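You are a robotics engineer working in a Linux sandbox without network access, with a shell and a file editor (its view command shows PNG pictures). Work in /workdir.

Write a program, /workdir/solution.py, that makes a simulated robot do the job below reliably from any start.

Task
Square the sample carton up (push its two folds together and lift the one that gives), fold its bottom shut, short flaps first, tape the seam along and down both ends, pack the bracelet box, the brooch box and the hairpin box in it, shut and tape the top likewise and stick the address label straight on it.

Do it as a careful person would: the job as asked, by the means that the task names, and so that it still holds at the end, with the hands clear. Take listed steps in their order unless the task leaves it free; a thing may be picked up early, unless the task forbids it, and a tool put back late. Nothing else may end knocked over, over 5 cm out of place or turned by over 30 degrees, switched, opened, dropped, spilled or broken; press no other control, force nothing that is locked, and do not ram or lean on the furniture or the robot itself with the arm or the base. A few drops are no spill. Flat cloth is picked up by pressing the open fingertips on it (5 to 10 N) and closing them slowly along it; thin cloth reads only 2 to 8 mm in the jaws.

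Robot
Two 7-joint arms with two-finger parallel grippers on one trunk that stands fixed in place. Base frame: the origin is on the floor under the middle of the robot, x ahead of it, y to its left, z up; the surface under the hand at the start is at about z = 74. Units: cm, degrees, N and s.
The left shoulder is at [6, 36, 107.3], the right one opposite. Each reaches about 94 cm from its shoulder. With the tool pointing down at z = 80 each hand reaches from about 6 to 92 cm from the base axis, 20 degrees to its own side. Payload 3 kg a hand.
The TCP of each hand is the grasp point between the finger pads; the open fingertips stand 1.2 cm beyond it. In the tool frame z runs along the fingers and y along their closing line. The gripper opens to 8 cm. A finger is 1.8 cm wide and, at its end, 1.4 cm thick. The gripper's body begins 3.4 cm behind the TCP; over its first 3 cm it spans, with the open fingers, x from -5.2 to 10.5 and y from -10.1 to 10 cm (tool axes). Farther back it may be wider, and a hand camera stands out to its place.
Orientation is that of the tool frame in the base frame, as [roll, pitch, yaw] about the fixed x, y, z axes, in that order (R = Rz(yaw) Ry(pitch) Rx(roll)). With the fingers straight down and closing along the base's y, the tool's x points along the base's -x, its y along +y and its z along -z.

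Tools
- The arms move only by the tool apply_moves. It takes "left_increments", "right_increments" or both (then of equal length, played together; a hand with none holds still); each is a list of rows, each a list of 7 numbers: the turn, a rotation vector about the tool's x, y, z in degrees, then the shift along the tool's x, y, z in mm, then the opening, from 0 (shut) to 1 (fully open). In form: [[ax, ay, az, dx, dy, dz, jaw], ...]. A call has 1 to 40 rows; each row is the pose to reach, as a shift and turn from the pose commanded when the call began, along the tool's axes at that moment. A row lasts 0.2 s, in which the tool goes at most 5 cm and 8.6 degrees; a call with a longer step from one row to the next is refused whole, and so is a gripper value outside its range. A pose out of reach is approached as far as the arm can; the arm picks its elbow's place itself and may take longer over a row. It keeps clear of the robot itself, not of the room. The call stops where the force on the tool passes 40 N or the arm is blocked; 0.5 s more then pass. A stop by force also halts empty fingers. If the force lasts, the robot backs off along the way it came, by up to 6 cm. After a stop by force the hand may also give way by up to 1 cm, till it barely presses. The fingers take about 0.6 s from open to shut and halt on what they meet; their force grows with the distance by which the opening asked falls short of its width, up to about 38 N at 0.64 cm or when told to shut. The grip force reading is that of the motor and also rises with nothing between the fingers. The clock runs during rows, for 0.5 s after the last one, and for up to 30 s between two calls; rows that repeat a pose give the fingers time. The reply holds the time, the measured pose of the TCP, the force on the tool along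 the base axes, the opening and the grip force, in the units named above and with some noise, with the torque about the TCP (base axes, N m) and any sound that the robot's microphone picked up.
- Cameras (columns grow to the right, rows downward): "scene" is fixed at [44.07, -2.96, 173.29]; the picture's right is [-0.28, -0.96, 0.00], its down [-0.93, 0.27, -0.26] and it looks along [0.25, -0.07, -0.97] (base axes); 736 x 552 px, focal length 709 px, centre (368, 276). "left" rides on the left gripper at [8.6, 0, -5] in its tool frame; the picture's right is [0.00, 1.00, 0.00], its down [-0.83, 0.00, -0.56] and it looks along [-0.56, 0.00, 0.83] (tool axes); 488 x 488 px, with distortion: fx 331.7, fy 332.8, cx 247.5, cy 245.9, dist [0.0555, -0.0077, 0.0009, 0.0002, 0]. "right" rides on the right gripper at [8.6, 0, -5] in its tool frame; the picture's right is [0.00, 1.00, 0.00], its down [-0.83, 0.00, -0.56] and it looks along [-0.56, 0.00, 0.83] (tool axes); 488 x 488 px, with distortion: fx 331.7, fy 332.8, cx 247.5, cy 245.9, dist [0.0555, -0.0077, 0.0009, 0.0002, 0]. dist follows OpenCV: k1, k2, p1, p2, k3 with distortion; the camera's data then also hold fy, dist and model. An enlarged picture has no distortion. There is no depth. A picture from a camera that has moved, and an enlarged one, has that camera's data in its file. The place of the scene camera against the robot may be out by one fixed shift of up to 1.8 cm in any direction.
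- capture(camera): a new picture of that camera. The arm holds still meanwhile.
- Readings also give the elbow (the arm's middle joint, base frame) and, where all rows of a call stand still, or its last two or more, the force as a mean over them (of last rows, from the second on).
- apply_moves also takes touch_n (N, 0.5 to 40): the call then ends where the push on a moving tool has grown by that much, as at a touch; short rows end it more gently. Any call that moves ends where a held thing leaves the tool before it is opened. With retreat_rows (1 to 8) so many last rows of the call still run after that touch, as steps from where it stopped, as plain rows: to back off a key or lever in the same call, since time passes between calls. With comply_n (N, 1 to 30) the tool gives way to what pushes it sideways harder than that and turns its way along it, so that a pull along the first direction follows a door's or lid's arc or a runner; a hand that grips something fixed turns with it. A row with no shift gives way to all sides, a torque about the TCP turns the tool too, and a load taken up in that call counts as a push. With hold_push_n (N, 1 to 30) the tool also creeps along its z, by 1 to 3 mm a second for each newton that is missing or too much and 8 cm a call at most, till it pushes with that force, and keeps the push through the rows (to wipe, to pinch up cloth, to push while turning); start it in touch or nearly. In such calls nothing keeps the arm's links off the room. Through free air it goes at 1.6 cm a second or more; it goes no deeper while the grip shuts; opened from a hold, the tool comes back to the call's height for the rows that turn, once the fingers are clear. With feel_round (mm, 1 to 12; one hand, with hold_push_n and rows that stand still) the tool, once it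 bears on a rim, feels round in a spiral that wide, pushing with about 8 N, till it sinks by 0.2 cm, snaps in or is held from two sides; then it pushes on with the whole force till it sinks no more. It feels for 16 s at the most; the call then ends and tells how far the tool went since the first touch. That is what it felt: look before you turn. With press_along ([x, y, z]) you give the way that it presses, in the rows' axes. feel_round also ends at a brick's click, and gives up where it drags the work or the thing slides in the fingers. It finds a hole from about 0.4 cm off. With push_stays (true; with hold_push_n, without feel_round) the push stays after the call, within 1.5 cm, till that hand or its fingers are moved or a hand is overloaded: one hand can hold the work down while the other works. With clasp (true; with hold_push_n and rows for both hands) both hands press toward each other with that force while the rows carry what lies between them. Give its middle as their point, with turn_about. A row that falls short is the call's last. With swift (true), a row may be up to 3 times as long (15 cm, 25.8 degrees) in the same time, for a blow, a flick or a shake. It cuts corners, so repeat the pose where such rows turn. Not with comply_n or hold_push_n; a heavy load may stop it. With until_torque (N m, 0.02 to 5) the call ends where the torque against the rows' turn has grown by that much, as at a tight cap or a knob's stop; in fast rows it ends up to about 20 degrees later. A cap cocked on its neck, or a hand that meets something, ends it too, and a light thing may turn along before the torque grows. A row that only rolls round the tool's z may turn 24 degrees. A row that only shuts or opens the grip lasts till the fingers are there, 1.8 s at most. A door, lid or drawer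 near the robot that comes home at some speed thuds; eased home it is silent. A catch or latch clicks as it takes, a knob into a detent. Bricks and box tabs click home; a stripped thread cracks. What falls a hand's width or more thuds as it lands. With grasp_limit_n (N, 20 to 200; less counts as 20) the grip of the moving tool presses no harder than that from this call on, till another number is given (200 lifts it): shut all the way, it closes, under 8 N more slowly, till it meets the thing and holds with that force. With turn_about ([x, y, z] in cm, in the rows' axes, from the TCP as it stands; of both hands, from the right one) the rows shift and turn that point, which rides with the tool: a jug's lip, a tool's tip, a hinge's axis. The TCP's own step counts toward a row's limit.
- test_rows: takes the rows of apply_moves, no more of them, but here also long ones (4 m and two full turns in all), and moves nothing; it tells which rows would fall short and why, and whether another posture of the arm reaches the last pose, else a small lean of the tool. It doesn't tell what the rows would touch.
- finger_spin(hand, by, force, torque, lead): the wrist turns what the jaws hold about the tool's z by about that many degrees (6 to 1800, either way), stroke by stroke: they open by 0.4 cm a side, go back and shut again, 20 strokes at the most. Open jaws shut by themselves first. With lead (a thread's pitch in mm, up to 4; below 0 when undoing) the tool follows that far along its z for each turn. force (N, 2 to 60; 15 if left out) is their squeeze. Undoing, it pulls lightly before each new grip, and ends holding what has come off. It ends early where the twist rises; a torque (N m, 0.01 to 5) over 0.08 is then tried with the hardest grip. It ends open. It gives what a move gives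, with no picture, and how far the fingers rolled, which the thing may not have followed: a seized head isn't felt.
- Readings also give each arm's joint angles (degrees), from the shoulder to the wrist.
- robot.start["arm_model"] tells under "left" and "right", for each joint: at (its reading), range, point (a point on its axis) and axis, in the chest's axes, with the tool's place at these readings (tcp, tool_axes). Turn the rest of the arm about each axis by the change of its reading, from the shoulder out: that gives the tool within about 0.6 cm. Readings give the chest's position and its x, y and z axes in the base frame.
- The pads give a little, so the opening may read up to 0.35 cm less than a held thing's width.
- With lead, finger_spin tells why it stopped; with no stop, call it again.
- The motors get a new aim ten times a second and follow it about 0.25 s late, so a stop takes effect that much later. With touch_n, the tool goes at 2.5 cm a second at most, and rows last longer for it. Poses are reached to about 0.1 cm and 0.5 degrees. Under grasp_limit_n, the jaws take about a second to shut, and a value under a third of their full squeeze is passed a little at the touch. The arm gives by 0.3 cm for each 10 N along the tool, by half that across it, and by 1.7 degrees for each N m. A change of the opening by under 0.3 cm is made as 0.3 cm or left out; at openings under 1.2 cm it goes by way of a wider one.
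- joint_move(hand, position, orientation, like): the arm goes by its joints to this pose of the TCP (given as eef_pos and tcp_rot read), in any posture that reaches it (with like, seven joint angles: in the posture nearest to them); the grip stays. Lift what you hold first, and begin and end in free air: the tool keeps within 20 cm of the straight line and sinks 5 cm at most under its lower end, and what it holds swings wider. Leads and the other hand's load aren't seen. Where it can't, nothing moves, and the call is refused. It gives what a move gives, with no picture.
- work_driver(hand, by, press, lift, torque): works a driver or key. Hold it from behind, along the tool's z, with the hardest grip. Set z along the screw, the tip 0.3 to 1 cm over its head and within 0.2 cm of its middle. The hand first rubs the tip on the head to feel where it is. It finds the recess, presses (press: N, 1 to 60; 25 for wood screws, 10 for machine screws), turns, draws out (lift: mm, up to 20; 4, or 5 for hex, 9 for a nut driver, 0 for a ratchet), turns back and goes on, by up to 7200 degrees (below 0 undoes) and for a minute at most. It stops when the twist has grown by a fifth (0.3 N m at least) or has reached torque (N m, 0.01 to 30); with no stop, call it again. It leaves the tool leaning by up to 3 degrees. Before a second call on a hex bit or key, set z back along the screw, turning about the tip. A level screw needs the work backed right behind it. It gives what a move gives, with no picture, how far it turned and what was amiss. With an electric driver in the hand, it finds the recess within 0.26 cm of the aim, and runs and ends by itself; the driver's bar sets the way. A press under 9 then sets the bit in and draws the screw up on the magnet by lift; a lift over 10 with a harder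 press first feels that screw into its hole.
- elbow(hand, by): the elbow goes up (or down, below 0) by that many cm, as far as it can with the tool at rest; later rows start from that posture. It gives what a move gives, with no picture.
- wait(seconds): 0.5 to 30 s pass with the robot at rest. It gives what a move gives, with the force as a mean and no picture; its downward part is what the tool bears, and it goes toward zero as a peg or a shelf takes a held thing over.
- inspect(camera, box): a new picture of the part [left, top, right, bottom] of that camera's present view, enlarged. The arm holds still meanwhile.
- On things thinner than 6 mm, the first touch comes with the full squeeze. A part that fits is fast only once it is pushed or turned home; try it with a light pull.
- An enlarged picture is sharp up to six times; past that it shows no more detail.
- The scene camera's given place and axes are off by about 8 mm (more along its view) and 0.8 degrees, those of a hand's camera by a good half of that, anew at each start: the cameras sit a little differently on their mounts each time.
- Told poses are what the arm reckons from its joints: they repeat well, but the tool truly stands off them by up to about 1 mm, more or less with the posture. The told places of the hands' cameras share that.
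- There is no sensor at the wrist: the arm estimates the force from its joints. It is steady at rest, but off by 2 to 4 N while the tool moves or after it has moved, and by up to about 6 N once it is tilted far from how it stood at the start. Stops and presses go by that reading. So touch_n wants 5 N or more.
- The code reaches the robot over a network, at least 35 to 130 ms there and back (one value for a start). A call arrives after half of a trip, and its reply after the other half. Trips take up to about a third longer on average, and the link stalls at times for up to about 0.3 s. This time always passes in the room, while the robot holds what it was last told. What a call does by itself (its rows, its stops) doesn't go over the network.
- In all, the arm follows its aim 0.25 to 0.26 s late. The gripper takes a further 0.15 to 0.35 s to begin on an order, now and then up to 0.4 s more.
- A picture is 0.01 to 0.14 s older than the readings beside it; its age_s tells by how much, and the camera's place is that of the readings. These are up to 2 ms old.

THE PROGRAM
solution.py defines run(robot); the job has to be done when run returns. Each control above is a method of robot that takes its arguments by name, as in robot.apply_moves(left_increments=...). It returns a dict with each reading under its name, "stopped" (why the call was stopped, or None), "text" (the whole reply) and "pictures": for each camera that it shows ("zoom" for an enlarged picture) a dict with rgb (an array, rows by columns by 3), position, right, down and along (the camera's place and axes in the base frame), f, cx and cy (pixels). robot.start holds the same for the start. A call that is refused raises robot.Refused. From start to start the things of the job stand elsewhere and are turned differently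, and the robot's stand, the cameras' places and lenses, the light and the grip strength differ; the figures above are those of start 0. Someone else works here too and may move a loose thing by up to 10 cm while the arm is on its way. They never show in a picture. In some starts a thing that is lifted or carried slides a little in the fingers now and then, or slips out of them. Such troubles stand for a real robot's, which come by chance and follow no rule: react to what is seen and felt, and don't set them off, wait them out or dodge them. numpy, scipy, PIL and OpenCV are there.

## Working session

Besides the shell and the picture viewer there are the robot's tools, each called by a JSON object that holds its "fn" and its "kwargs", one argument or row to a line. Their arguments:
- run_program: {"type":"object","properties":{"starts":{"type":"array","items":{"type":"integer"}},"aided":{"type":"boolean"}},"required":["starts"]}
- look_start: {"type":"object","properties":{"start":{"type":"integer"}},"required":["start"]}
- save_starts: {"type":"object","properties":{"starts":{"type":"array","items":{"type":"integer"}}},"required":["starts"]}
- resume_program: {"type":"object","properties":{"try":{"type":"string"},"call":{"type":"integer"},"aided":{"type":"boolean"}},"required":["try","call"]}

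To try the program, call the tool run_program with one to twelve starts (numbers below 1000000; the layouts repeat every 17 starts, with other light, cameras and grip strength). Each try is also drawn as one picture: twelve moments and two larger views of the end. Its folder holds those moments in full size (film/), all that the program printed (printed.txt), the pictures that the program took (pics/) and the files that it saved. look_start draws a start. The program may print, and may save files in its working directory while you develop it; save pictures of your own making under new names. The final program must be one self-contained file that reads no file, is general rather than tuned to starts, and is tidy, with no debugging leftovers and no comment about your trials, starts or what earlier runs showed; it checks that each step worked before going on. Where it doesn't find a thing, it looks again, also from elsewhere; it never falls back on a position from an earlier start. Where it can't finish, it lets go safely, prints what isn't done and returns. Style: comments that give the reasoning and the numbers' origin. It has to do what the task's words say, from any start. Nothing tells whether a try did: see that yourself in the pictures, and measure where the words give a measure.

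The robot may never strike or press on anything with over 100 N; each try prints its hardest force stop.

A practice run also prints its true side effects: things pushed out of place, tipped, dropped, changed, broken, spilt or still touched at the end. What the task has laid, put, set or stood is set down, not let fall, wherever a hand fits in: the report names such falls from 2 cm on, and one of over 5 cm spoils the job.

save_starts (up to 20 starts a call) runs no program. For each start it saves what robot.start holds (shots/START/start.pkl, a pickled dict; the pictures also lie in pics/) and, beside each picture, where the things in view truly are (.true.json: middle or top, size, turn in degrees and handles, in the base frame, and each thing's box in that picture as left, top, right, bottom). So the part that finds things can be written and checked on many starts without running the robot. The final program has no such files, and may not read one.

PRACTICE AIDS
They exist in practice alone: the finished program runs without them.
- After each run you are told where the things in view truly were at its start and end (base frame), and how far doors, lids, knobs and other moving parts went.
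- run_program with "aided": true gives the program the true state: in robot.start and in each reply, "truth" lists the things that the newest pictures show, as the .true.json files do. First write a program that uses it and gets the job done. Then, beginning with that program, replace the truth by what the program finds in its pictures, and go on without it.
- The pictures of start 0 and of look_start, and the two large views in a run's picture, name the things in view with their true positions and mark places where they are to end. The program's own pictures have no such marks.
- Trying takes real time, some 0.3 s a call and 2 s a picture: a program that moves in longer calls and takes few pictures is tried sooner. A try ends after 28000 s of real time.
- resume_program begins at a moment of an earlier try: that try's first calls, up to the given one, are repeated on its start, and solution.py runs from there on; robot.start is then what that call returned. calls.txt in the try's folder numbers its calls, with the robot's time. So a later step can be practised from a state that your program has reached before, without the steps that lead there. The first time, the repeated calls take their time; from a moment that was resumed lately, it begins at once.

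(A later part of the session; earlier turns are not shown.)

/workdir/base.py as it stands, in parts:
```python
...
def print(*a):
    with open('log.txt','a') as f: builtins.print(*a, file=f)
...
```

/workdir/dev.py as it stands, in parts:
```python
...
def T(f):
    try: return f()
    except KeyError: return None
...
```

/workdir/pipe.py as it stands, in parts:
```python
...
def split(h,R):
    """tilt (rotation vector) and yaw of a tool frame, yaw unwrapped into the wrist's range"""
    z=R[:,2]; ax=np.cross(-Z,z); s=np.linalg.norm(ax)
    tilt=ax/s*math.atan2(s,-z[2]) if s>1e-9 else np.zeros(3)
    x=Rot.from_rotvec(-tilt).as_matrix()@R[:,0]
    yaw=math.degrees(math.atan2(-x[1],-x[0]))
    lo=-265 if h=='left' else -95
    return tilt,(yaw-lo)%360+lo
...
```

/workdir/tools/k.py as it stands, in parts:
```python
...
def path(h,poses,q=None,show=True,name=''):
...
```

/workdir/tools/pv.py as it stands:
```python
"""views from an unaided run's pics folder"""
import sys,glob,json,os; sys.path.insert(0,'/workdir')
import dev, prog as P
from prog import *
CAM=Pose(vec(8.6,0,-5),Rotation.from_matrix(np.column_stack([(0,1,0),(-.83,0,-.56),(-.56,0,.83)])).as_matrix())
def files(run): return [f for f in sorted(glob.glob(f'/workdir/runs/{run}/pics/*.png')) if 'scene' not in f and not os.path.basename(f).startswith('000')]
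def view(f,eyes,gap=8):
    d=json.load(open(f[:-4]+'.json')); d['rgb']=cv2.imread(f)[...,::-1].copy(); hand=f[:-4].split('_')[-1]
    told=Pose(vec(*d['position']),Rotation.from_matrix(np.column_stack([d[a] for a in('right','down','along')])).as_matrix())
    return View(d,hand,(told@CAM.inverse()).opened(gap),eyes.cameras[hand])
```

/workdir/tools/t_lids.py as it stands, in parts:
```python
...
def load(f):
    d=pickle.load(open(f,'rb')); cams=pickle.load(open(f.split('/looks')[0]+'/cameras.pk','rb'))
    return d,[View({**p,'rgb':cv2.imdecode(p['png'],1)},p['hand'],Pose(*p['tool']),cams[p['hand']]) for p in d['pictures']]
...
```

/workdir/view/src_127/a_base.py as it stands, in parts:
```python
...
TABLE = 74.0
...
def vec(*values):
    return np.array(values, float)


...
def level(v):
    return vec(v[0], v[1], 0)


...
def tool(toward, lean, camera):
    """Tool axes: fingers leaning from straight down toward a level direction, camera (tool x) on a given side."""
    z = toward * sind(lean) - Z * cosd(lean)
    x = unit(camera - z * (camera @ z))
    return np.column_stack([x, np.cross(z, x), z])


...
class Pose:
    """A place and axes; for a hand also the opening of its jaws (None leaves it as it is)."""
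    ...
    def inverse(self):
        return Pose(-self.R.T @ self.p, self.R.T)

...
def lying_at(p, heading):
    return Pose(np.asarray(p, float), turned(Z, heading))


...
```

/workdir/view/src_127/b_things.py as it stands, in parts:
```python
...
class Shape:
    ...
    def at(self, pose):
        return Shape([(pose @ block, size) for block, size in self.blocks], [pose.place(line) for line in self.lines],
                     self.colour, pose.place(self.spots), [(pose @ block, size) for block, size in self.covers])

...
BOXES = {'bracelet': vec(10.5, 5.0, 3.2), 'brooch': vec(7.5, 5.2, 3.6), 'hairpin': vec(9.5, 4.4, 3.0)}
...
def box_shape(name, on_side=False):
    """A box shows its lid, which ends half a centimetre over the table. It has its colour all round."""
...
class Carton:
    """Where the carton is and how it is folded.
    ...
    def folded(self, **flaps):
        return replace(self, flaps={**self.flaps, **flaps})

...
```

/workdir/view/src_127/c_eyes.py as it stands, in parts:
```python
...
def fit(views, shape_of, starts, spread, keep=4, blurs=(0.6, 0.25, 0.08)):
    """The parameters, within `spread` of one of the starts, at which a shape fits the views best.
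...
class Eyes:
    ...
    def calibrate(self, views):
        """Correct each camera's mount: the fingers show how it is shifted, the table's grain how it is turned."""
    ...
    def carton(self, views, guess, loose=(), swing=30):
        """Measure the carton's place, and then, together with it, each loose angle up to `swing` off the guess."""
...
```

```bash
cd /workdir; for s in 189 190; do echo == $s; cat runs/127_start$s/printed.txt; done; grep -v "apply_moves$\|capture$\|joint_move$\|wait$" runs/127_start189/calls.txt | head; python3 - <<'E'
import sys; sys.path.insert(0,'/workdir/tools')
from pv import *
for run in ('127_start189','127_start190'):
    print(run)
    e=Eyes(None)
    print(' | '.join(os.path.basename(f)[:5]+' '+' '.join('%d'%x for x in (Pose(vec(*d['position']),Rotation.from_matrix(np.column_stack([d[a] for a in('right','down','along')])).as_matrix())@CAM.inverse()).p) for f in files(run) for d in [json.load(open(f[:-4]+'.json'))]))
E
```

```text
== 189
Setback: stopped in row 7 (right hand): the force on the tool passed its limit at 40 N (the readings are from after the stop); the commanded pose is now the measured one
Setback: stopped in row 25 (left hand): the held thing left the tool; the commanded pose is now the measured one
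The carton is packed, taped and labelled.
== 190
Setback: the gun in the hand is not to be seen
The carton is packed, taped and labelled.
171 407.5 s elbow
173 413.2 s elbow
195 469.4 s elbow
485 1089.4 s elbow
487 1092.3 s elbow
489 1098.8 s elbow
511 1154.0 s elbow
513 1160.3 s elbow
515 1166.3 s elbow
127_start189
006_l 50 16 114 | 007_r 49 -54 114 | 011_l 60 27 110 | 012_r 59 -64 109 | 015_l 65 10 108 | 016_r 65 -48 108 | 023_l 69 -5 87 | 025_l 69 -5 80 | 036_l 39 21 87 | 042_l 55 -9 87 | 044_l 55 -9 80 | 056_l 53 21 87 | 061_r 57 -29 103 | 072_r 52 -26 104 | 083_r 50 -25 103 | 088_l 57 -12 104 | 089_r 56 -38 103 | 108_l 57 -12 104 | 109_r 57 -38 104 | 126_l 48 4 114 | 127_r 61 -18 114 | 156_l 48 -3 114 | 157_r 61 -26 114 | 172_l 48 -3 114 | 173_r 61 -26 114 | 186_l 55 -5 109 | 193_r 64 -30 107 | 198_r 61 -71 87 | 211_l 51 -8 92 | 212_r 64 -31 110 | 224_r 57 -19 110 | 245_l 58 2 122 | 246_r 58 -40 121 | 249_l 53 23 114 | 250_r 54 -61 114 | 254_l 72 19 112 | 255_r 71 -57 112 | 258_l 54 16 114 | 259_r 53 -55 114 | 262_l 64 27 110 | 263_r 64 -64 110 | 266_l 69 10 108 | 267_r 69 -48 108 | 282_l 59 3 122 | 283_r 58 -40 121 | 287_l 53 23 114 | 288_r 53 -61 114 | 291_l 71 18 112 | 292_r 71 -56 112 | 295_l 53 17 114 | 296_r 53 -54 114 | 299_l 64 27 110 | 300_r 64 -64 110 | 303_l 70 11 108 | 304_r 69 -49 108 | 310_r 74 -45 87 | 322_r 55 -57 92 | 326_l 43 4 107 | 327_r 57 -17 107 | 330_l 43 4 107 | 331_r 57 -17 107 | 346_l 48 -3 107 | 347_r 61 -26 107 | 361_l 48 -3 107 | 362_r 61 -26 107 | 377_l 48 -3 107 | 378_r 61 -26 107 | 380_r 66 -35 107 | 385_l 56 22 88 | 387_l 56 22 81 | 399_l 50 2 122 | 400_r 50 -40 122 | 403_l 46 23 114 | 404_r 45 -60 113 | 407_l 64 19 112 | 408_r 63 -56 111 | 412_l 45 16 114 | 413_r 45 -54 113 | 416_l 56 27 110 | 417_r 55 -64 109 | 420_l 62 11 108 |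 421_r 61 -48 107 | 425_l 48 -4 107 | 426_r 61 -26 107 | 428_r 67 -36 107 | 442_l 51 8 88 | 444_l 51 8 81 | 449_l 53 -18 99 | 450_r 44 -44 108 | 455_l 54 -18 100 | 457_r 67 -36 107 | 462_l 64 11 88 | 464_l 63 11 80 | 468_l 55 -11 96 | 469_r 67 -36 107 | 474_l 55 -11 100 | 476_r 66 -36 107 | 482_l 41 21 87 | 484_l 41 22 80 | 488_l 55 -14 100 | 489_r 66 -36 107 | 494_l 55 -14 100 | 510_l 48 -4 104 | 511_r 61 -26 103 | 523_l 55 -6 101 | 531_r 63 -30 104 | 535_r 57 -57 87 | 548_l 50 -8 85 | 549_r 63 -32 102 | 561_r 56 -20 103 | 579_r 61 -71 95 | 585_l 47 -4 104 | 586_r 60 -26 103 | 589_l 47 -4 104 | 590_r 60 -26 103 | 604_l 41 -6 104 | 605_r 54 -28 103 | 610_l 73 -3 91 | 616_r 59 -36 103 | 640_l 40 -6 104 | 641_r 54 -28 103
127_start190
004_l 50 16 114 | 005_r 49 -54 113 | 009_l 60 26 110 | 010_r 59 -64 109 | 014_l 65 10 108 | 015_r 65 -48 107 | 018_l 69 8 87 | 020_l 69 8 79 | 031_l 43 18 87 | 039_l 63 -8 87 | 041_l 63 -8 80 | 052_l 57 18 87 | 060_r 73 -12 87 | 062_r 73 -12 79 | 074_r 63 10 87 | 079_r 66 -38 103 | 090_r 50 -25 103 | 100_r 50 -25 103 | 105_l 57 -13 104 | 106_r 57 -39 103 | 124_l 58 -13 104 | 125_r 57 -39 103 | 143_l 48 4 114 | 144_r 61 -18 114 | 172_l 48 -3 114 | 173_r 61 -26 114 | 188_l 47 -4 114 | 189_r 61 -26 114 | 202_l 55 -5 109 | 209_r 63 -30 107 | 214_r 66 -72 87 | 227_l 50 -8 92 | 228_r 65 -31 110 | 240_r 57 -19 110 | 259_r 66 -73 95 | 264_l 48 -3 107 | 265_r 62 -25 107 | 279_l 48 -3 107 | 280_r 61 -26 107 | 290_l 48 -3 107 | 291_r 61 -26 107 | 293_r 66 -35 107 | 297_l 55 17 88 | 299_l 55 17 81 | 305_l 53 -17 99 | 306_r 66 -35 107 | 311_l 53 -17 100 | 313_r 66 -35 107 | 318_l 47 18 88 | 320_l 47 17 80 | 326_l 55 -11 101 | 327_r 66 -35 107 | 332_l 55 -11 100 | 334_r 66 -35 107 | 339_l 64 10 87 | 341_l 64 10 80 | 346_l 55 -14 98 | 347_r 66 -35 107 | 352_l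 55 -14 100 | 368_l 48 -3 104 | 369_r 61 -26 104 | 382_l 55 -5 101 | 389_r 63 -30 104 | 393_r 66 -72 87 | 406_l 50 -8 85 | 407_r 64 -31 102 | 418_l 58 3 122 | 419_r 58 -40 122 | 422_l 54 22 114 | 423_r 53 -61 113 | 426_l 71 18 112 | 427_r 71 -57 111 | 431_l 53 16 114 | 432_r 53 -54 113 | 435_l 63 27 110 | 436_r 63 -64 110 | 439_l 69 10 108 | 440_r 69 -48 108 | 446_r 75 -46 86 | 459_r 56 -50 92 | 464_l 43 4 106 | 465_r 56 -18 106 | 479_l 48 -3 106 | 480_r 61 -26 106 | 492_l 56 -5 101 | 499_r 63 -30 103 | 503_r 58 -50 87 | 516_l 52 -7 85 | 517_r 64 -31 102 | 528_r 57 -19 103 | 547_r 66 -72 94 | 552_l 49 -3 104 | 553_r 61 -26 103 | 556_l 50 -3 104 | 557_r 61 -26 103 | 572_l 40 -3 104 | 573_r 52 -26 103 | 578_l 73 0 91 | 584_r 56 -34 103 | 608_l 41 -2 104 | 609_r 52 -26 103
```

View /workdir/runs/127_start190/film.png

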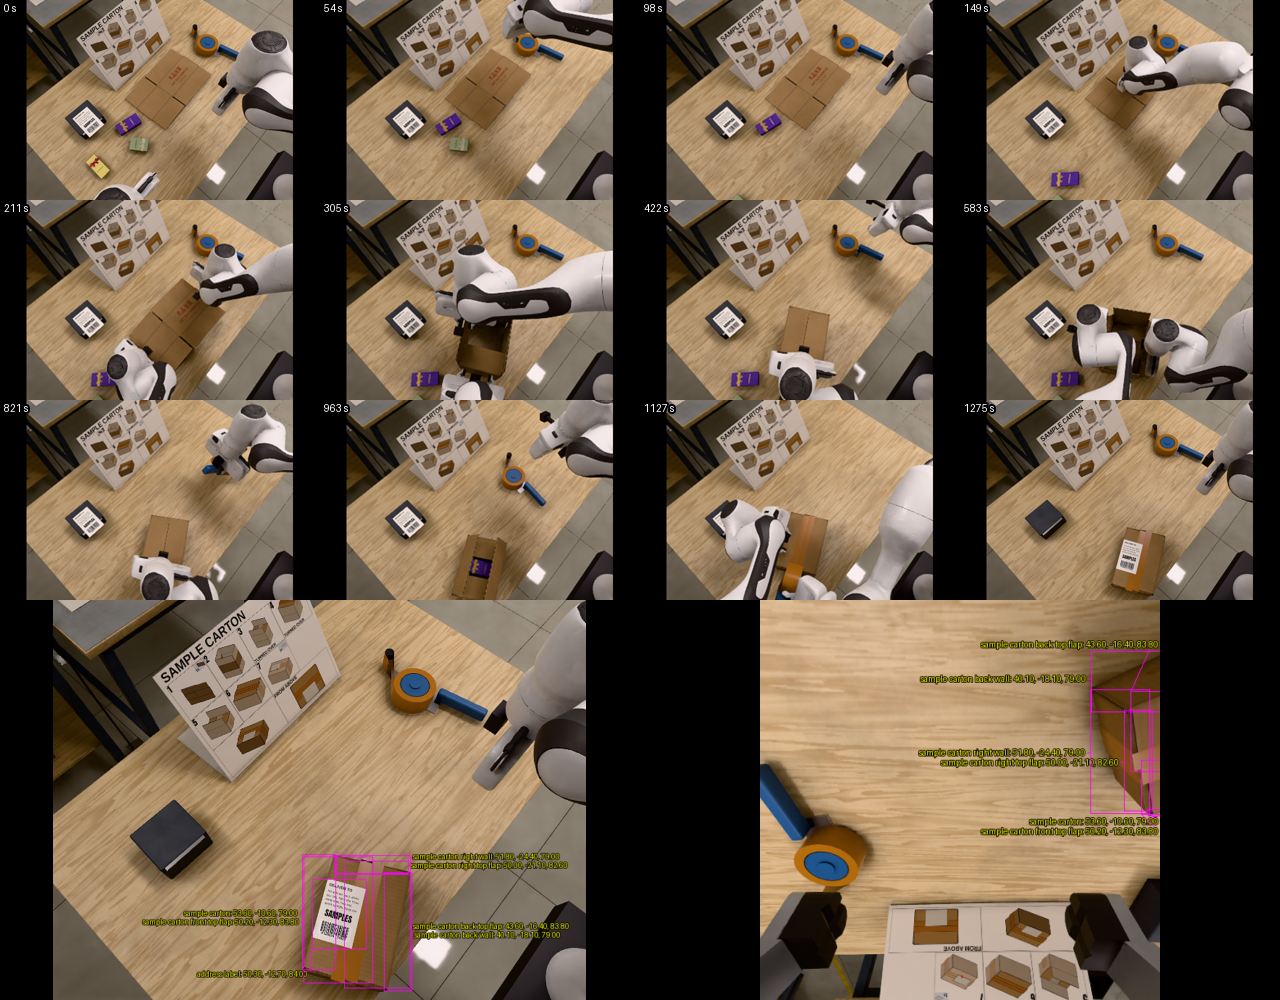

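```bash
cd /workdir && python3 - <<'E'
import cv2,numpy as np,glob
fs=[f'runs/127_start190/pics/{n}.png' for n in ('227_left','228_right','406_left','407_right','516_left','517_right','419_right','440_right')]+[f'runs/127_start189/pics/{n}.png' for n in ('211_left','212_right','224_right','246_right','245_left','267_right','326_left','327_right')]
ims=[]
for f in fs:
    im=cv2.imread(f); im=cv2.resize(im,(420,420)); cv2.putText(im,f[14:17]+' '+f.split('/')[-1],(5,20),0,.6,(0,0,255),2); ims.append(im)
cv2.imwrite('view/a190.jpg',np.vstack([np.hstack(ims[i:i+4]) for i in range(0,len(ims),4)]))
E
sed -n 168,215p runs/127_start189/calls.txt | tr '\n' ';'; echo; sed -n 345,380p runs/127_start190/calls.txt | tr '\n' ';'; echo; sed -n 150,376p src/a_base.py
```

```text
168 403.1 s apply_moves;169 404.2 s apply_moves;170 406.0 s apply_moves;171 407.5 s elbow;172 412.2 s apply_moves;173 413.2 s elbow;174 417.0 s apply_moves;175 419.4 s apply_moves;176 419.4 s capture;177 419.5 s capture;178 420.9 s apply_moves;179 424.1 s apply_moves;180 426.8 s apply_moves;181 430.4 s apply_moves;182 431.9 s apply_moves;183 435.1 s apply_moves;184 437.3 s apply_moves;185 439.8 s joint_move;186 441.2 s apply_moves;187 443.2 s apply_moves;188 443.2 s capture;189 449.6 s apply_moves;190 458.1 s apply_moves;191 458.9 s apply_moves;192 464.4 s apply_moves;193 466.4 s apply_moves;194 467.6 s apply_moves;195 469.4 s elbow;196 474.1 s apply_moves;197 475.9 s apply_moves;198 478.0 s apply_moves;199 479.4 s apply_moves;200 480.3 s apply_moves;201 482.5 s apply_moves;202 483.8 s apply_moves;203 484.8 s apply_moves;204 486.8 s joint_move;205 492.0 s joint_move;206 493.4 s apply_moves;207 493.4 s capture;208 493.5 s capture;209 498.8 s joint_move;210 504.1 s joint_move;211 504.1 s capture;212 504.2 s capture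;213 506.2 s joint_move;214 508.2 s joint_move;215 508.2 s capture;
345 804.7 s apply_moves;346 804.8 s capture;347 806.1 s apply_moves;348 808.1 s apply_moves;349 809.5 s apply_moves;350 811.6 s apply_moves;351 812.8 s apply_moves;352 814.7 s apply_moves;353 816.2 s elbow;354 820.9 s apply_moves;355 822.0 s elbow;356 825.7 s apply_moves;357 827.5 s apply_moves;358 827.5 s capture;359 827.6 s capture;360 828.9 s apply_moves;361 831.5 s apply_moves;362 832.9 s apply_moves;363 835.4 s apply_moves;364 837.8 s apply_moves;365 839.1 s apply_moves;366 840.2 s apply_moves;367 842.4 s joint_move;368 847.2 s joint_move;369 849.1 s apply_moves;370 849.2 s capture;371 849.3 s capture;372 854.5 s joint_move;373 859.8 s joint_move;374 859.9 s capture;375 859.9 s capture;376 861.8 s joint_move;377 863.7 s joint_move;378 863.8 s capture;379 863.8 s capture;380 866.4 s joint_move;
    return lying_at(level(middle) + TABLE * Z, heading), vec(length, width, 20)


def clearance(points, blocks):
    """Least distance from points to blocks (pose of the middle, size); below 0 inside one."""
    least = math.inf
    for pose, size in blocks:
        q = np.abs((points - pose.p) @ pose.R) - np.asarray(size) / 2
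        least = min(least, (np.linalg.norm(np.maximum(q, 0), axis=1) + np.minimum(q.max(axis=1), 0)).min())
    return least


# ---------------------------------------------------------------- arms

class Arms:
    """Moves in the base frame, on top of the robot's tool-frame rows."""

    PARK = {'left': Pose(vec(45, 42, 108), upright(-X)), 'right': Pose(vec(45, -45, 108), upright(-X))}

    def __init__(self, robot):
        self.robot = robot
        self.readings = robot.start
        self.aim = {hand: self.pose(hand) for hand in HANDS}

    def call(self, control, **arguments):
        reply = getattr(self.robot, control)(**arguments)
        if 'left_eef_pos' in reply:
            self.readings = reply
        return reply

    @staticmethod
    def snag(stopped):
        return (Slip if 'left the tool' in stopped else Snag)(stopped)

    def pose(self, hand):
        return posed(self.readings[hand + '_eef_pos'], self.readings[hand + '_tcp_rot']).opened(self.width(hand))

    def width(self, hand):
        return self.readings[hand + '_gripper_width']

    def wait(self, seconds):
        self.call('wait', seconds=seconds)

    def rows(self, ways, step, turn):
        """Cut the hands' ways into equally many poses, each within step and turn of the last."""
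        rows = {hand: [self.aim[hand]] for hand in ways}
        for goals in zip(*ways.values()):
            legs = {hand: (rows[hand][-1], goal) for hand, goal in zip(ways, goals)}
            count = max(1, *(math.ceil(max(np.linalg.norm(b.p - a.p) / step, angle_between(a.R, b.R) / turn) - 1e-6)
                             for a, b in legs.values()))
            for hand, (a, b) in legs.items():
                swing, gap = rotvec(a.R.T @ b.R), a.gap if b.gap is None else b.gap
                for t in np.arange(1, count + 1) / count:
                    R = a.R @ Rotation.from_rotvec(swing * t, degrees=True).as_matrix()
                    rows[hand].append(Pose(a.p + t * (b.p - a.p), R, a.gap + t * (gap - a.gap)))
        return {hand: poses[1:] for hand, poses in rows.items()}

    def move(self, ways, step=3.0, turn=7.0, settle=0, **options):
        """Go through poses ({hand: pose or list}) in straight lines; True if a touch that was asked for came."""
        rows = self.rows({hand: way if isinstance(way, list) else [way] for hand, way in ways.items()}, step, turn)
        rows = {hand: poses + poses[-1:] * settle for hand, poses in rows.items()}
        for row in range(0, len(next(iter(rows.values()))), 40):
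            increments = {}
            for hand, poses in rows.items():
                back = self.aim[hand].inverse()
                increments[hand + '_increments'] = [
                    [*map(float, rotvec(q.R)), *map(float, 10 * q.p), float(np.clip(q.gap / OPEN, 0, 1))]
                    for q in (back @ pose for pose in poses[row:row + 40])]
            stopped = self.call('apply_moves', **increments, **options)['stopped']
            for hand, poses in rows.items():
                self.aim[hand] = poses[row:row + 40][-1]
            short = [hand for hand in rows if np.linalg.norm(self.pose(hand).p - self.aim[hand].p) > 1.6
                     or angle_between(self.pose(hand).R, self.aim[hand].R) > 6]
            if stopped or short:
                for hand in rows:
                    self.aim[hand] = self.pose(hand).opened(self.aim[hand].gap)
                if stopped and 'touch_n' in options and 'as was asked' in stopped:
                    return True
                raise self.snag(stopped or f'the {short[0]} hand fell short of its pose')
        return False

    def go(self, hand, way, **options):
        return self.move({hand: way}, **options)

    def together(self, stations, **options):
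        """Take both hands through a list of {hand: pose}."""
        return self.move({hand: [poses[hand] for poses in stations] for hand in HANDS}, **options)

    def shift(self, hand, by, **options):
        return self.go(hand, self.aim[hand] + by, **options)

    def grip(self, hand, gap, **options):
        self.aim[hand] = self.aim[hand].opened(gap)
        self.go(hand, self.aim[hand], settle=5, **options)

    def within_reach(self, hand, pose):
        """The pose, drawn toward the shoulder where the reach ends."""
        while self.spare_reach(hand, pose) < -0.5:
            pose += unit(level(SHOULDER[hand] - pose.p)) / 2
        return pose

    def column(self, hand, pose, z):
        """The way up from a pose to height z."""
        return [self.within_reach(hand, pose.at_height(height))
                for height in np.linspace(pose.p[2], z, math.ceil((z - pose.p[2]) / 4) + 1)[1:]]

    def follow(self, ways, **options):
        """Move along ways of unequal length; a hand that is through waits at its end."""
        ways = {hand: way for hand, way in ways.items() if way}
        if ways:
            count = max(map(len, ways.values()))
            self.move({hand: way + way[-1:] * (count - len(way)) for hand, way in ways.items()}, **options)

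    def rise(self, z, *hands):
        low = [hand for hand in hands if self.aim[hand].p[2] < z - 1]
        self.follow({hand: self.column(hand, self.aim[hand], z) for hand in low}, step=4.5)

    def unwind(self, hand, z):
        """Raise the whole arm about its shoulder. That works even where the wrist's joints are at their limits."""
        shoulder = lying_at(SHOULDER[hand], 0)
        way = [self.aim[hand]]
        axis = np.cross(way[0].p - shoulder.p, Z)
        while way[-1].p[2] < z:
            way.append(shoulder @ Pose(0 * X, turned(axis, 3)) @ shoulder.inverse() @ way[-1])
        self.go(hand, way)

    @staticmethod
    def posture(hand, pose):
        """Joint angles near the usual elbow-up posture for a pose."""
        side = 1 if hand == 'left' else -1
        bearing = heading_of(pose.p - SHOULDER[hand])
        tilt = Rotation.align_vectors([-Z], [pose.R[:, 2]])[0]
        # Joint 7 runs from -209 to 119 and follows the tool's yaw against the arm's bearing.
        roll = wrap(side * (heading_of(-tilt.apply(pose.R[:, 0])) - bearing) + 45) - 45
        return [-side * bearing, 15, 0, 120, 0, 50, roll]

    def swing(self, hand, pose, like=None):
        """Go by the joints, which also sets the arm's posture."""
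        ask = functools.partial(self.call, 'joint_move', hand=hand, position=[float(x) for x in pose.p],
                                orientation=[float(x) for x in pose.angles],
                                like=[float(x) for x in like or self.posture(hand, pose)])
        # The robot's search for a way is partly random, so a refusal only counts the fourth time.
        for _ in range(3):
            with contextlib.suppress(self.robot.Refused):
                reply = ask()
                break
        else:
            reply = ask()
        self.aim[hand] = (self.pose(hand) if reply['stopped'] else pose).opened(self.aim[hand].gap)
        if reply['stopped']:
            raise self.snag(reply['stopped'])

    def lower_elbow(self, hand, z):
        """In straight moves the elbow creeps upward, which takes the wrist through its singular posture."""
        by = z - self.readings[hand + '_elbow'][2]
        if by < -2:
            self.call('elbow', hand=hand, by=float(by))

    def hop(self, goals, high, like=None):
        """Up, across by the joints and straight down to the goals."""
        self.rise(high, *goals)
        ways = {hand: self.column(hand, goal, max(high, goal.p[2]))[::-1] + [goal] for hand, goal in goals.items()}
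        # The hand whose goal lies clearer of the other hand goes first.
        order = sorted(goals, key=lambda hand: -np.linalg.norm(ways[hand][0].p - self.aim[OTHER[hand]].p))
        for hand in order:
            try:
                self.swing(hand, ways[hand][0], like and like.get(hand))
            except self.robot.Refused:
                # No direct way: a hand that is still to move steps aside, and this one starts afresh.
                for other in order[order.index(hand):][::-1]:
                    self.swing(other, self.PARK[other].at_height(high))
                self.swing(hand, ways[hand][0], like and like.get(hand))
        self.follow({hand: way for hand, way in ways.items()
                     if len(way) > 1 or way[0].gap not in (None, self.aim[hand].gap)}, step=4.5)

    def crossing(self, hand, goal):
        """A straight way to the goal on which the hand spins in the sense that its last joint has room for."""
        start, side = self.aim[hand], 1 if hand == 'left' else -1
        spin = (side * (self.posture(hand, goal)[6] - self.posture(hand, start)[6])
                + heading_of(goal.p - SHOULDER[hand]) - heading_of(start.p - SHOULDER[hand]))
        lean = Rotation.from_matrix((turned(Z, spin) @ start.R).T @ goal.R).as_rotvec()
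        return [Pose(start.p + t * (goal.p - start.p), turned(Z, t * spin) @ start.R @ cv2.Rodrigues(t * lean)[0],
                     start.gap) for t in np.linspace(0, 1, 17)]

    def carry(self, hand, goal, load, blocks):
        """Take a load (points in the tool's axes) to over the goal, no higher than it must go: it might slip."""
        way = self.crossing(hand, goal)
        points = np.vstack([part - pose.p[2] * Z for pose in way
                            for part in (pose.place(load), self.outline(hand, pose))])
        z = max(way[0].p[2], goal.p[2])
        while clearance(points + z * Z, blocks) < 1.5 and z < 125:
            z += 1
        self.go(hand, [self.within_reach(hand, pose.at_height(z)) for pose in way], step=2.5, settle=1)

    def park(self, *hands, high=108):
        self.hop({hand: self.PARK[hand].at_height(high) for hand in hands
                  if np.linalg.norm(self.aim[hand].p - self.PARK[hand].at_height(high).p) > 1}, high)

    def give_way(self, hand, point):
        """Park a hand, and farther out if the other one is to work at a point on its side."""
        if abs(point[1] - self.PARK[hand].p[1]) > 32:
            self.park(hand)
        else:
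            self.hop({hand: self.PARK[hand] + vec(-10, math.copysign(23, self.PARK[hand].p[1]), 4)}, 108)

    def outline(self, hand, pose):
        """Points on the outside of a hand and its wrist, for judging room."""
        half = pose.gap / 2
        points = [(x, y, z) for x in (-2, 2) for y in np.linspace(-10.1, 10.1, 9) for z in (-3.4, -10)]
        points += [(x, y, z) for x, z in ((-5.2, -4.2), (6.7, -3.2), (10.5, -3.2)) for y in (-1.7, 0, 1.7)]
        points += [(x, s * (half + y), z) for x in (-0.9, 0.9) for s in (-1, 1) for y, z in ((1.4, TIP), (2.6, -3.4))]
        # The wrist's housing begins 11 cm behind the TCP, on the side of the shoulder;
        # the forearm bulges toward the other arm.
        aside = unit(np.cross(pose.R[:, 2], SHOULDER[hand] - pose.p))
        inward, inner = np.cross(aside, pose.R[:, 2]), aside if hand == 'right' else -aside
        housing = [pose.p - back * pose.R[:, 2] + d * inward + s * inner
                   for d in (4, 8, 12, 17) for s, back in ((-5, 11), (0, 11), (5, 11), (9, 14), (13.5, 14))]
        return np.vstack([pose.place(points), housing])

    def spare_roll(self, hand, pose):
        """How much farther the last joint could turn in the usual posture."""
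        return 164 - abs(self.posture(hand, pose)[6] + 45)

    @staticmethod
    def spare_reach(hand, pose):
        """How much farther the wrist, 21 cm behind the TCP, could go from the shoulder."""
        return 78.5 - np.linalg.norm(pose.p - 21 * pose.R[:, 2] - SHOULDER[hand])
```

View /workdir/view/a190.jpg

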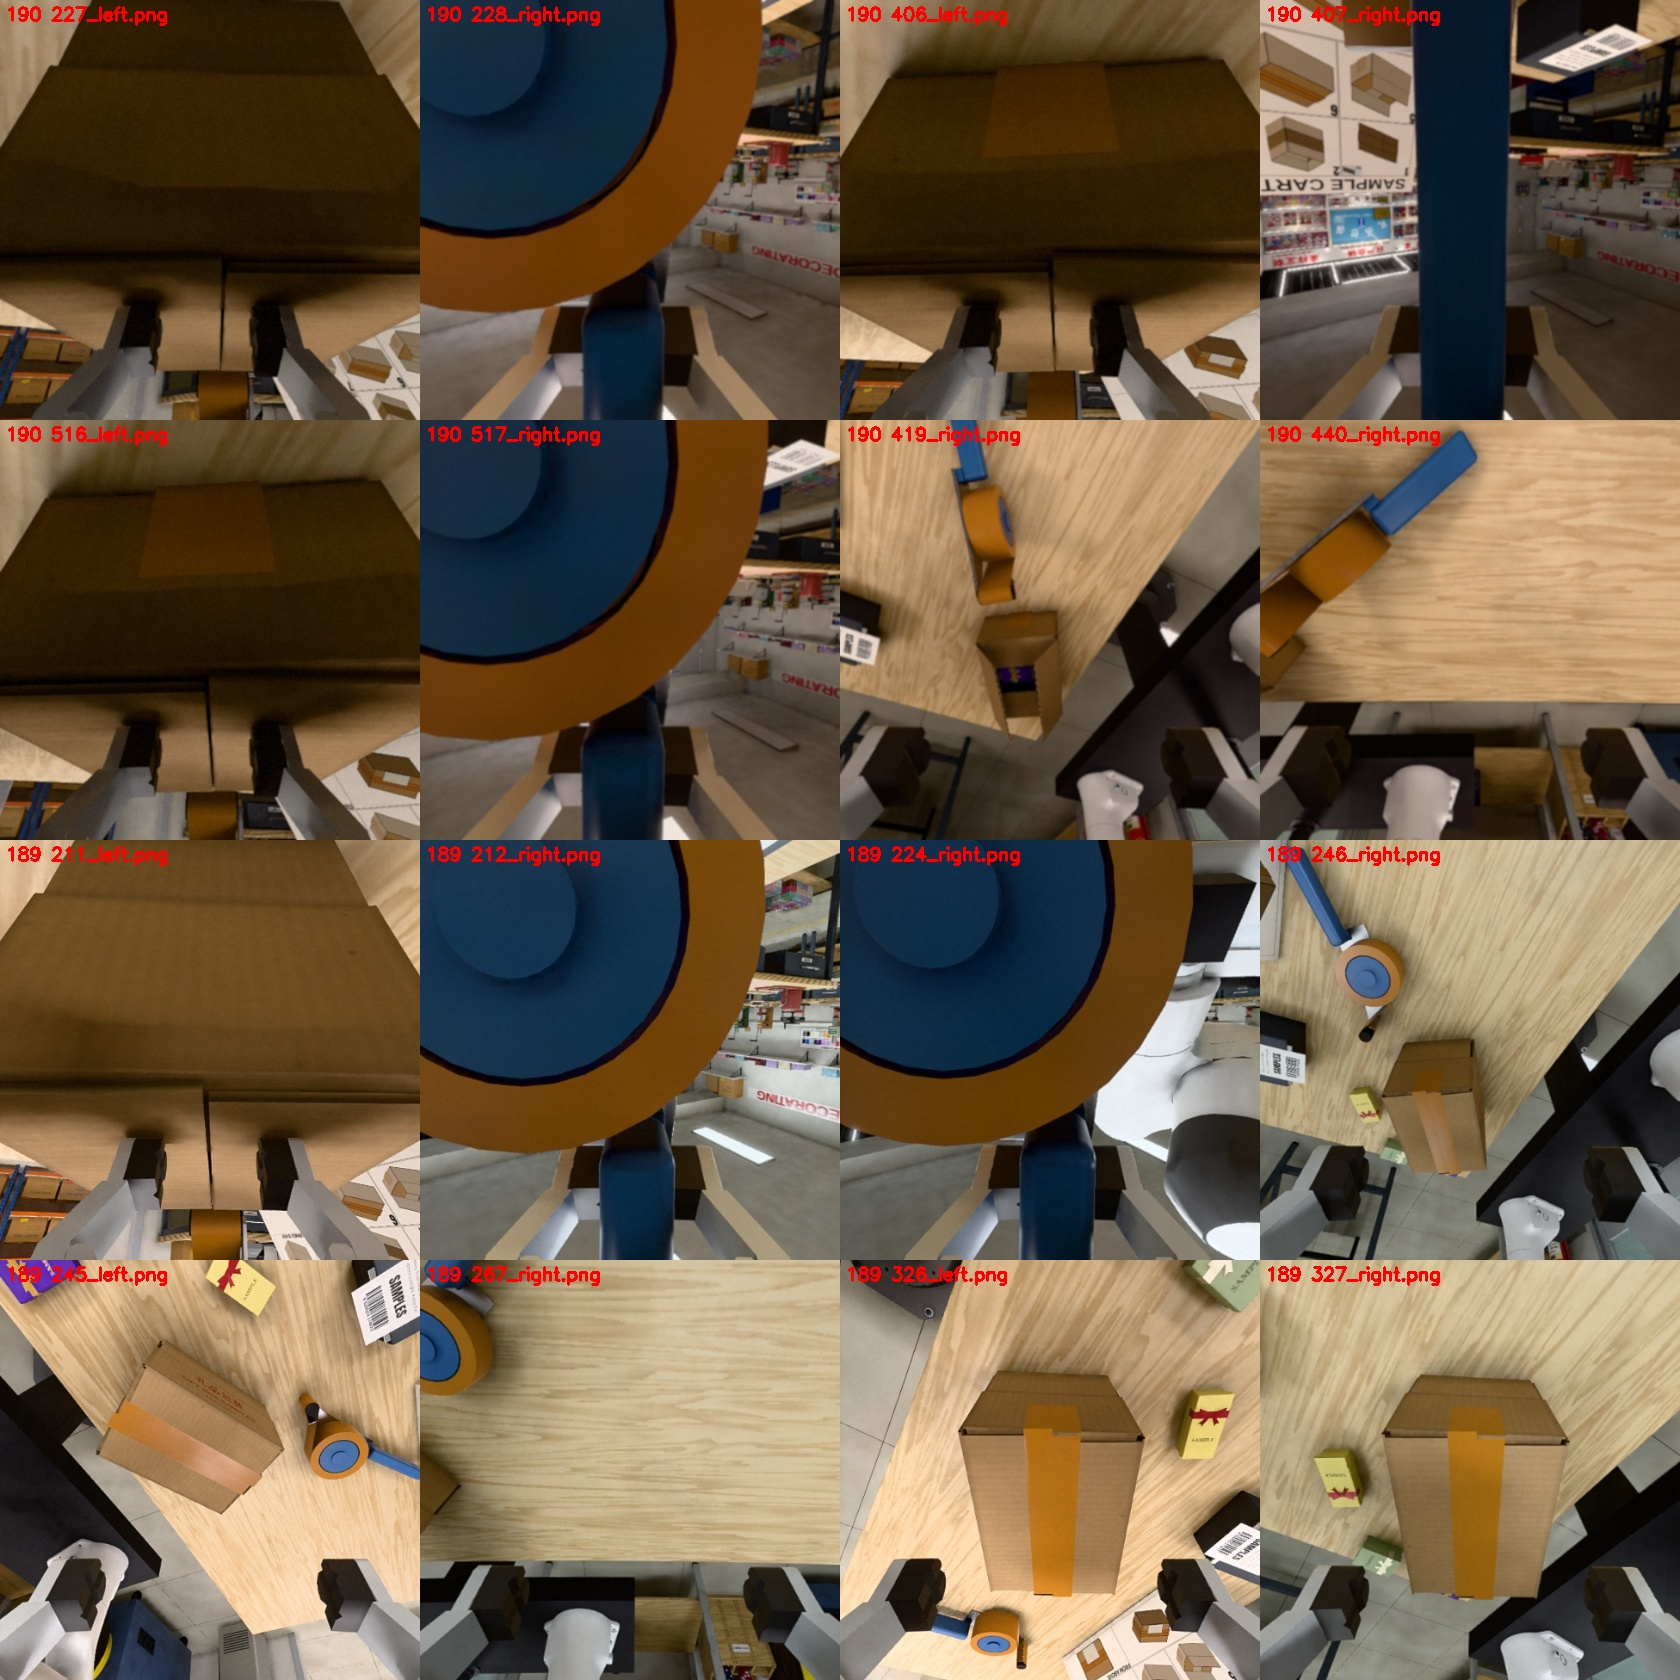

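```bash
cd /workdir && python3 - <<'E'
import sys; sys.path.insert(0,'/workdir/tools')
from pv import *
fs=files('127_start182'); F={os.path.basename(f)[:3]:f for f in fs}
e=Eyes(None); e.calibrate([view(f,e) for f in fs[:6]])
k=Carton(vec(54.6,-14.45,0),-60,'upright',92.4).folded(near=-75,far=-75)
for ns,gap in ((('300','301'),8),(('304',),8),(('314','315'),5.2),(('320',),5.7),(('323',),8),(('335','336'),4.4),(('342',),4.9),(('344',),8),(('356','357'),5),(('363',),5.5)):
    V=[view(F[n],e,gap if 'left' in F[n] else 8) for n in ns]
    kk=e.carton(V,k); s=''
    if ns[0] in('342','363','320','356'):
        for name in ('brooch','hairpin'):
            zz=TABLE+0.65+BOXES[name][2]/2
            fo=fit(V[:1],lambda p: replace(box_shape(name),spots=np.zeros((0,3))).at(lying_at((p[0],p[1],zz),p[2])),[(*(k.c+(2.8 if name=='hairpin' else -2.3)*k.n)[:2],-50)],(2,1.5,10))
            d=vec(*fo.values[:2],0)-kk.c; s+=f' {name} {fo.values.round(1)} rel {d@kk.a:.1f} {d@kk.n:.1f} e{fo.edges:.2f}'
    print(ns,kk.c.round(2),round(kk.heading,1),'tcp',V[0].tool.p.round(1),s)
E
```

```text
('300', '301') [ 54.71 -15.24   0.  ] -60.2 tcp [ 48.6  -3.7 107.3] 
('304',) [ 54.73 -15.24   0.  ] -60.0 tcp [ 66.5 -35.9 107.3] 
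('314', '315') [ 54.81 -15.33   0.  ] -60.3 tcp [ 53.9 -17.9  99.9] 
('320',) [ 54.8  -15.36   0.  ] -60.2 tcp [ 54.  -17.9 100.1]  brooch [ 53.1 -16.9 -46.2] rel 0.5 -2.3 e0.52 hairpin [ 57.9 -14.4 -44.5] rel 0.7 3.1 e0.32
('323',) [ 54.73 -15.22   0.  ] -59.9 tcp [ 66.7 -36.1 107.3] 
('335', '336') [ 54.72 -15.17   0.  ] -60.0 tcp [ 55.3 -11.5 101.9] 
('342',) [ 54.97 -15.41   0.  ] -59.1 tcp [ 55.4 -11.5 100.1]  brooch [ 53.  -17.1 -47.1] rel 0.4 -2.6 e0.50 hairpin [ 56.8 -13.  -51.8] rel -1.1 2.8 e0.53
('344',) [ 55.02 -15.6    0.  ] -59.3 tcp [ 66.6 -36.  107.3] 
('356', '357') [ 54.97 -15.67   0.  ] -59.5 tcp [ 56.1 -15.   99.1]  brooch [ 53.2 -17.1 -44.5] rel 0.3 -2.2 e0.61 hairpin [ 55.8 -11.5 -57.9] rel -3.2 2.8 e0.34
('363',) [ 55.04 -15.61   0.  ] -59.7 tcp [ 56.  -15.  100.1]  brooch [ 52.6 -15.9 -59. ] rel -0.9 -2.3 e0.43 hairpin [ 58.9 -11.4 -58. ] rel -1.7 5.5 e0.30
```

```bash
cd /workdir && cat tools/t_lids.py | head -20; python3 - <<'E'
import sys,pickle; sys.path.insert(0,'/workdir/tools')
from pv import *
rows=[]
for r in sorted(sum([glob.glob(f'runs/{p}_start*') for p in ('100','103','104','113','118')],[])):
    fs=sorted(glob.glob(r+'/looks/*packed.pkl'))
    if not fs: continue
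    d=pickle.load(open(fs[-1],'rb')); T=d['truth']; k=d['carton']
    w={n:T.get('sample carton '+n) for n in ('back wall','left wall','right wall')}; f=T.get('sample carton')
    if f and w['back wall']: c=(vec(*f['centre'])+vec(*w['back wall']['centre']))/2
    elif w['left wall'] and w['right wall']: c=(vec(*w['left wall']['centre'])+vec(*w['right wall']['centre']))/2
    else: c=k.c
    s=r[5:]+' dk %.1f'%((level(c)-k.c)@k.a)
    for n in ('brooch','hairpin','bracelet'):
        t=T.get(n+' box')
        if t: dd=vec(*t['centre'])-c; s+=f'  {n} {dd@k.a:5.1f} {dd@k.n:5.1f} z{t["centre"][2]:.1f}'
    print(s)
E
```

```text
import sys,glob,pickle,os; sys.path.insert(0,'/workdir')
import dev, prog as P
from prog import *
def load(f):
    d=pickle.load(open(f,'rb')); cams=pickle.load(open(f.split('/looks')[0]+'/cameras.pk','rb'))
    return d,[View({**p,'rgb':cv2.imdecode(p['png'],1)},p['hand'],Pose(*p['tool']),cams[p['hand']]) for p in d['pictures']]
def one(f):
    d,V=load(f); k=d['carton']; out=[]
    for name in BOXES:
        t=d['truth'].get(name+' box')
        if not t: continue
        dd=vec(*t['centre'])-k.c
        if abs(dd@k.a)>11 or abs(dd@k.n)>7.5 or (name!='bracelet' and 'bracelet' in d['names'] and len(V)==1): continue
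        b=lying_at(t['centre'],t['yaw']+90); pts=b.place(spots(BOXES[name][2]/2*Z,BOXES[name][0]-1.5,BOXES[name][1]-1.5,12))
        for v in V:
            px=v.project(pts)[None]; ok=v.sees(px)[0]&~k.shape().hides(pts,v.pose.p)
            if ok.sum()<20: continue
            s=np.median(v.read(v.shades,px)[0][ok],axis=0)
            out.append((name,f[5:17],d['names'],len(V),s[0]-np.median(v.shades[...,0]),*(s[1:]-v.camera.wood),ok.mean(),dd@k.a,dd@k.n,t['tilt']))
    return out
100_start102 dk 0.0  brooch   0.8  -2.2 z76.6  hairpin  -0.3   2.8 z76.4  bracelet  -0.1   0.1 z79.9
100_start105 dk 0.0  brooch   0.6  -2.3 z76.6  hairpin  -0.5   2.9 z76.7  bracelet  -0.2  -0.1 z80.0
100_start106 dk 0.0  brooch   0.6  -2.3 z76.6  hairpin  -0.5   2.8 z76.6  bracelet  -0.1   0.0 z80.0
100_start109 dk 0.0  brooch   0.7  -2.4 z76.6  hairpin  -0.5   2.8 z76.4  bracelet  -0.1  -0.0 z79.9
100_start111 dk 0.0  brooch   0.7  -2.3 z76.6  hairpin  -0.4   2.8 z76.4  bracelet  -0.1   0.2 z79.9
100_start112 dk 0.0  brooch   1.0  -2.4 z76.5  hairpin  -0.6   2.7 z76.4  bracelet -42.2  10.7 z75.6
100_start114 dk 0.0  brooch   0.6  -2.4 z76.6  hairpin  -0.4   2.8 z76.5  bracelet  -0.1   0.1 z79.9
100_start115 dk 0.0  brooch   0.8  -2.3 z76.4  hairpin  -0.4   2.7 z76.3  bracelet  -0.1  -0.1 z79.8
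103_start131 dk 0.0  brooch   0.7  -2.2 z76.5  hairpin  -0.5   2.9 z76.4  bracelet  -0.2   0.0 z79.9
103_start132 dk 0.0  brooch   0.7  -2.3 z76.6  hairpin  -0.3   2.8 z76.6  bracelet  -0.1   0.0 z80.0
104_start119 dk 0.0  brooch   0.6  -2.4 z76.6  hairpin  -0.3   2.7 z76.6  bracelet  -0.1  -0.0 z80.0
104_start120 dk 0.0  brooch   0.7  -2.2 z76.5  hairpin  -0.6   2.8 z76.4  bracelet  -0.1  -0.0 z79.9
104_start121 dk 0.0  brooch   0.7  -2.2 z76.6  hairpin  -0.4   2.9 z76.6  bracelet  -0.1  -0.1 z80.0
104_start122 dk 0.0  brooch   0.8  -2.3 z76.6  hairpin  -0.4   2.9 z76.4  bracelet  -0.1  -0.1 z79.9
104_start123 dk 0.0  brooch -35.5  39.3 z75.8  hairpin -34.1  18.7 z75.5  bracelet -48.0  14.0 z75.6
104_start124 dk 0.0  brooch   0.5  -2.3 z76.5  hairpin  -0.4   2.9 z76.6  bracelet  -0.2   0.1 z79.9
104_start125 dk 0.0  brooch   0.8  -2.5 z76.4  hairpin  -0.7   2.7 z76.2  bracelet  -0.0  -0.1 z79.8
104_start126 dk 0.0  brooch   0.9  -2.2 z76.5  hairpin  -0.6   2.9 z76.4  bracelet  -0.1  -0.1 z79.9
104_start127 dk 0.0  brooch   0.7  -2.4 z76.6  hairpin  -0.6   2.9 z76.5  bracelet  -0.0  -0.0 z79.9
104_start128 dk 0.0  brooch   0.6  -2.3 z76.5  hairpin  -0.4   2.8 z76.4  bracelet  -0.1  -0.2 z79.9
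104_start129 dk 0.0  brooch   0.5  -2.3 z76.7  hairpin  -0.4   2.8 z76.9  bracelet   0.1  -0.1 z80.2
104_start130 dk 0.0  brooch   0.7  -2.3 z76.5  hairpin  -0.5   2.9 z76.4  bracelet  -0.0   0.2 z79.9
113_start133 dk 0.0  brooch   0.6  -2.3 z76.6  hairpin  -0.6   2.9 z76.5  bracelet  -0.1   0.1 z79.9
113_start134 dk 0.0  brooch   0.6  -2.2 z76.6  hairpin  -0.4   2.8 z76.5  bracelet  -0.0   0.0 z79.9
113_start135 dk 0.0  brooch   0.7  -2.2 z76.6  hairpin  -0.4   2.9 z76.5  bracelet  -0.1  -0.0 z79.9
113_start136 dk 0.0  brooch   0.7  -2.4 z76.6  hairpin  -0.2   2.9 z76.7  bracelet  -0.0  -0.1 z80.0
113_start137 dk 0.0  brooch   0.7  -2.4 z76.6  hairpin  -0.6   2.8 z76.4  bracelet  -0.2  -0.1 z79.9
113_start138 dk 0.0  brooch   0.8  -2.3 z76.6  hairpin  -0.4   2.8 z76.5  bracelet  -0.0  -0.1 z79.9
113_start139 dk 0.0  brooch   0.8  -2.3 z76.5  hairpin  -0.7   2.9 z76.4  bracelet  -0.1  -0.0 z79.8
113_start140 dk 0.0  brooch   1.2  -2.2 z76.6  hairpin  -0.5   2.7 z76.4  bracelet  -0.0  -0.0 z79.9
113_start141 dk 0.0  brooch   0.7  -2.0 z76.5  hairpin  -0.9   2.8 z76.5  bracelet  -0.2  -0.2 z79.9
113_start142 dk 0.0  brooch   0.7  -2.2 z76.5  hairpin  -0.4   2.7 z76.4  bracelet  -0.1  -0.3 z79.9
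113_start143 dk 0.0  brooch   0.9  -2.4 z76.4  hairpin  -0.6   2.8 z76.2  bracelet  -0.1  -0.1 z79.8
118_start145 dk 0.0  brooch   0.9  -2.1 z76.4  hairpin   0.3   3.1 z76.4  bracelet -39.9  39.3 z75.6
118_start146 dk 0.0  brooch   0.7  -2.3 z76.6  hairpin  -0.2   2.8 z76.4  bracelet  -0.1  -0.1 z79.9
118_start147 dk 0.0  brooch   0.7  -2.2 z76.6  hairpin  -0.6   2.8 z76.4  bracelet  -0.1  -0.0 z79.9
118_start148 dk 0.0  brooch   0.6  -2.4 z76.5  hairpin  -0.5   2.7 z76.4  bracelet  -0.1   0.4 z79.9
118_start149 dk 0.0  brooch   0.6  -2.3 z76.7  hairpin  -0.2   2.9 z76.7  bracelet  -0.1  -0.1 z80.1
118_start150 dk 0.0  brooch   0.6  -2.2 z76.6  hairpin  -0.6   2.8 z76.4  bracelet  -0.1  -0.1 z79.9
118_start151 dk 0.0  brooch   0.7  -2.3 z76.5  hairpin  -0.5   2.8 z76.4  bracelet  -0.1  -0.0 z79.9
118_start152 dk 0.0  brooch   1.3  -2.1 z76.5  hairpin  -0.6   2.8 z76.4  bracelet  -0.1  -0.2 z79.8
118_start153 dk 0.0  brooch   0.9  -2.2 z76.5  hairpin  -0.4   2.8 z76.4  bracelet  -0.2  -0.1 z79.9
118_start154 dk 0.0  brooch   0.6  -2.4 z76.6  hairpin  -0.4   2.9 z76.6  bracelet  -0.0   0.0 z80.0
118_start155 dk 0.0  brooch   0.7  -2.3 z76.5  hairpin  -0.5   2.8 z76.4  bracelet  -0.0  -0.2 z79.9
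118_start156 dk 0.0  brooch   0.6  -2.4 z76.6  hairpin  -0.6   2.7 z76.5  bracelet  -0.1  -0.1 z79.9
```

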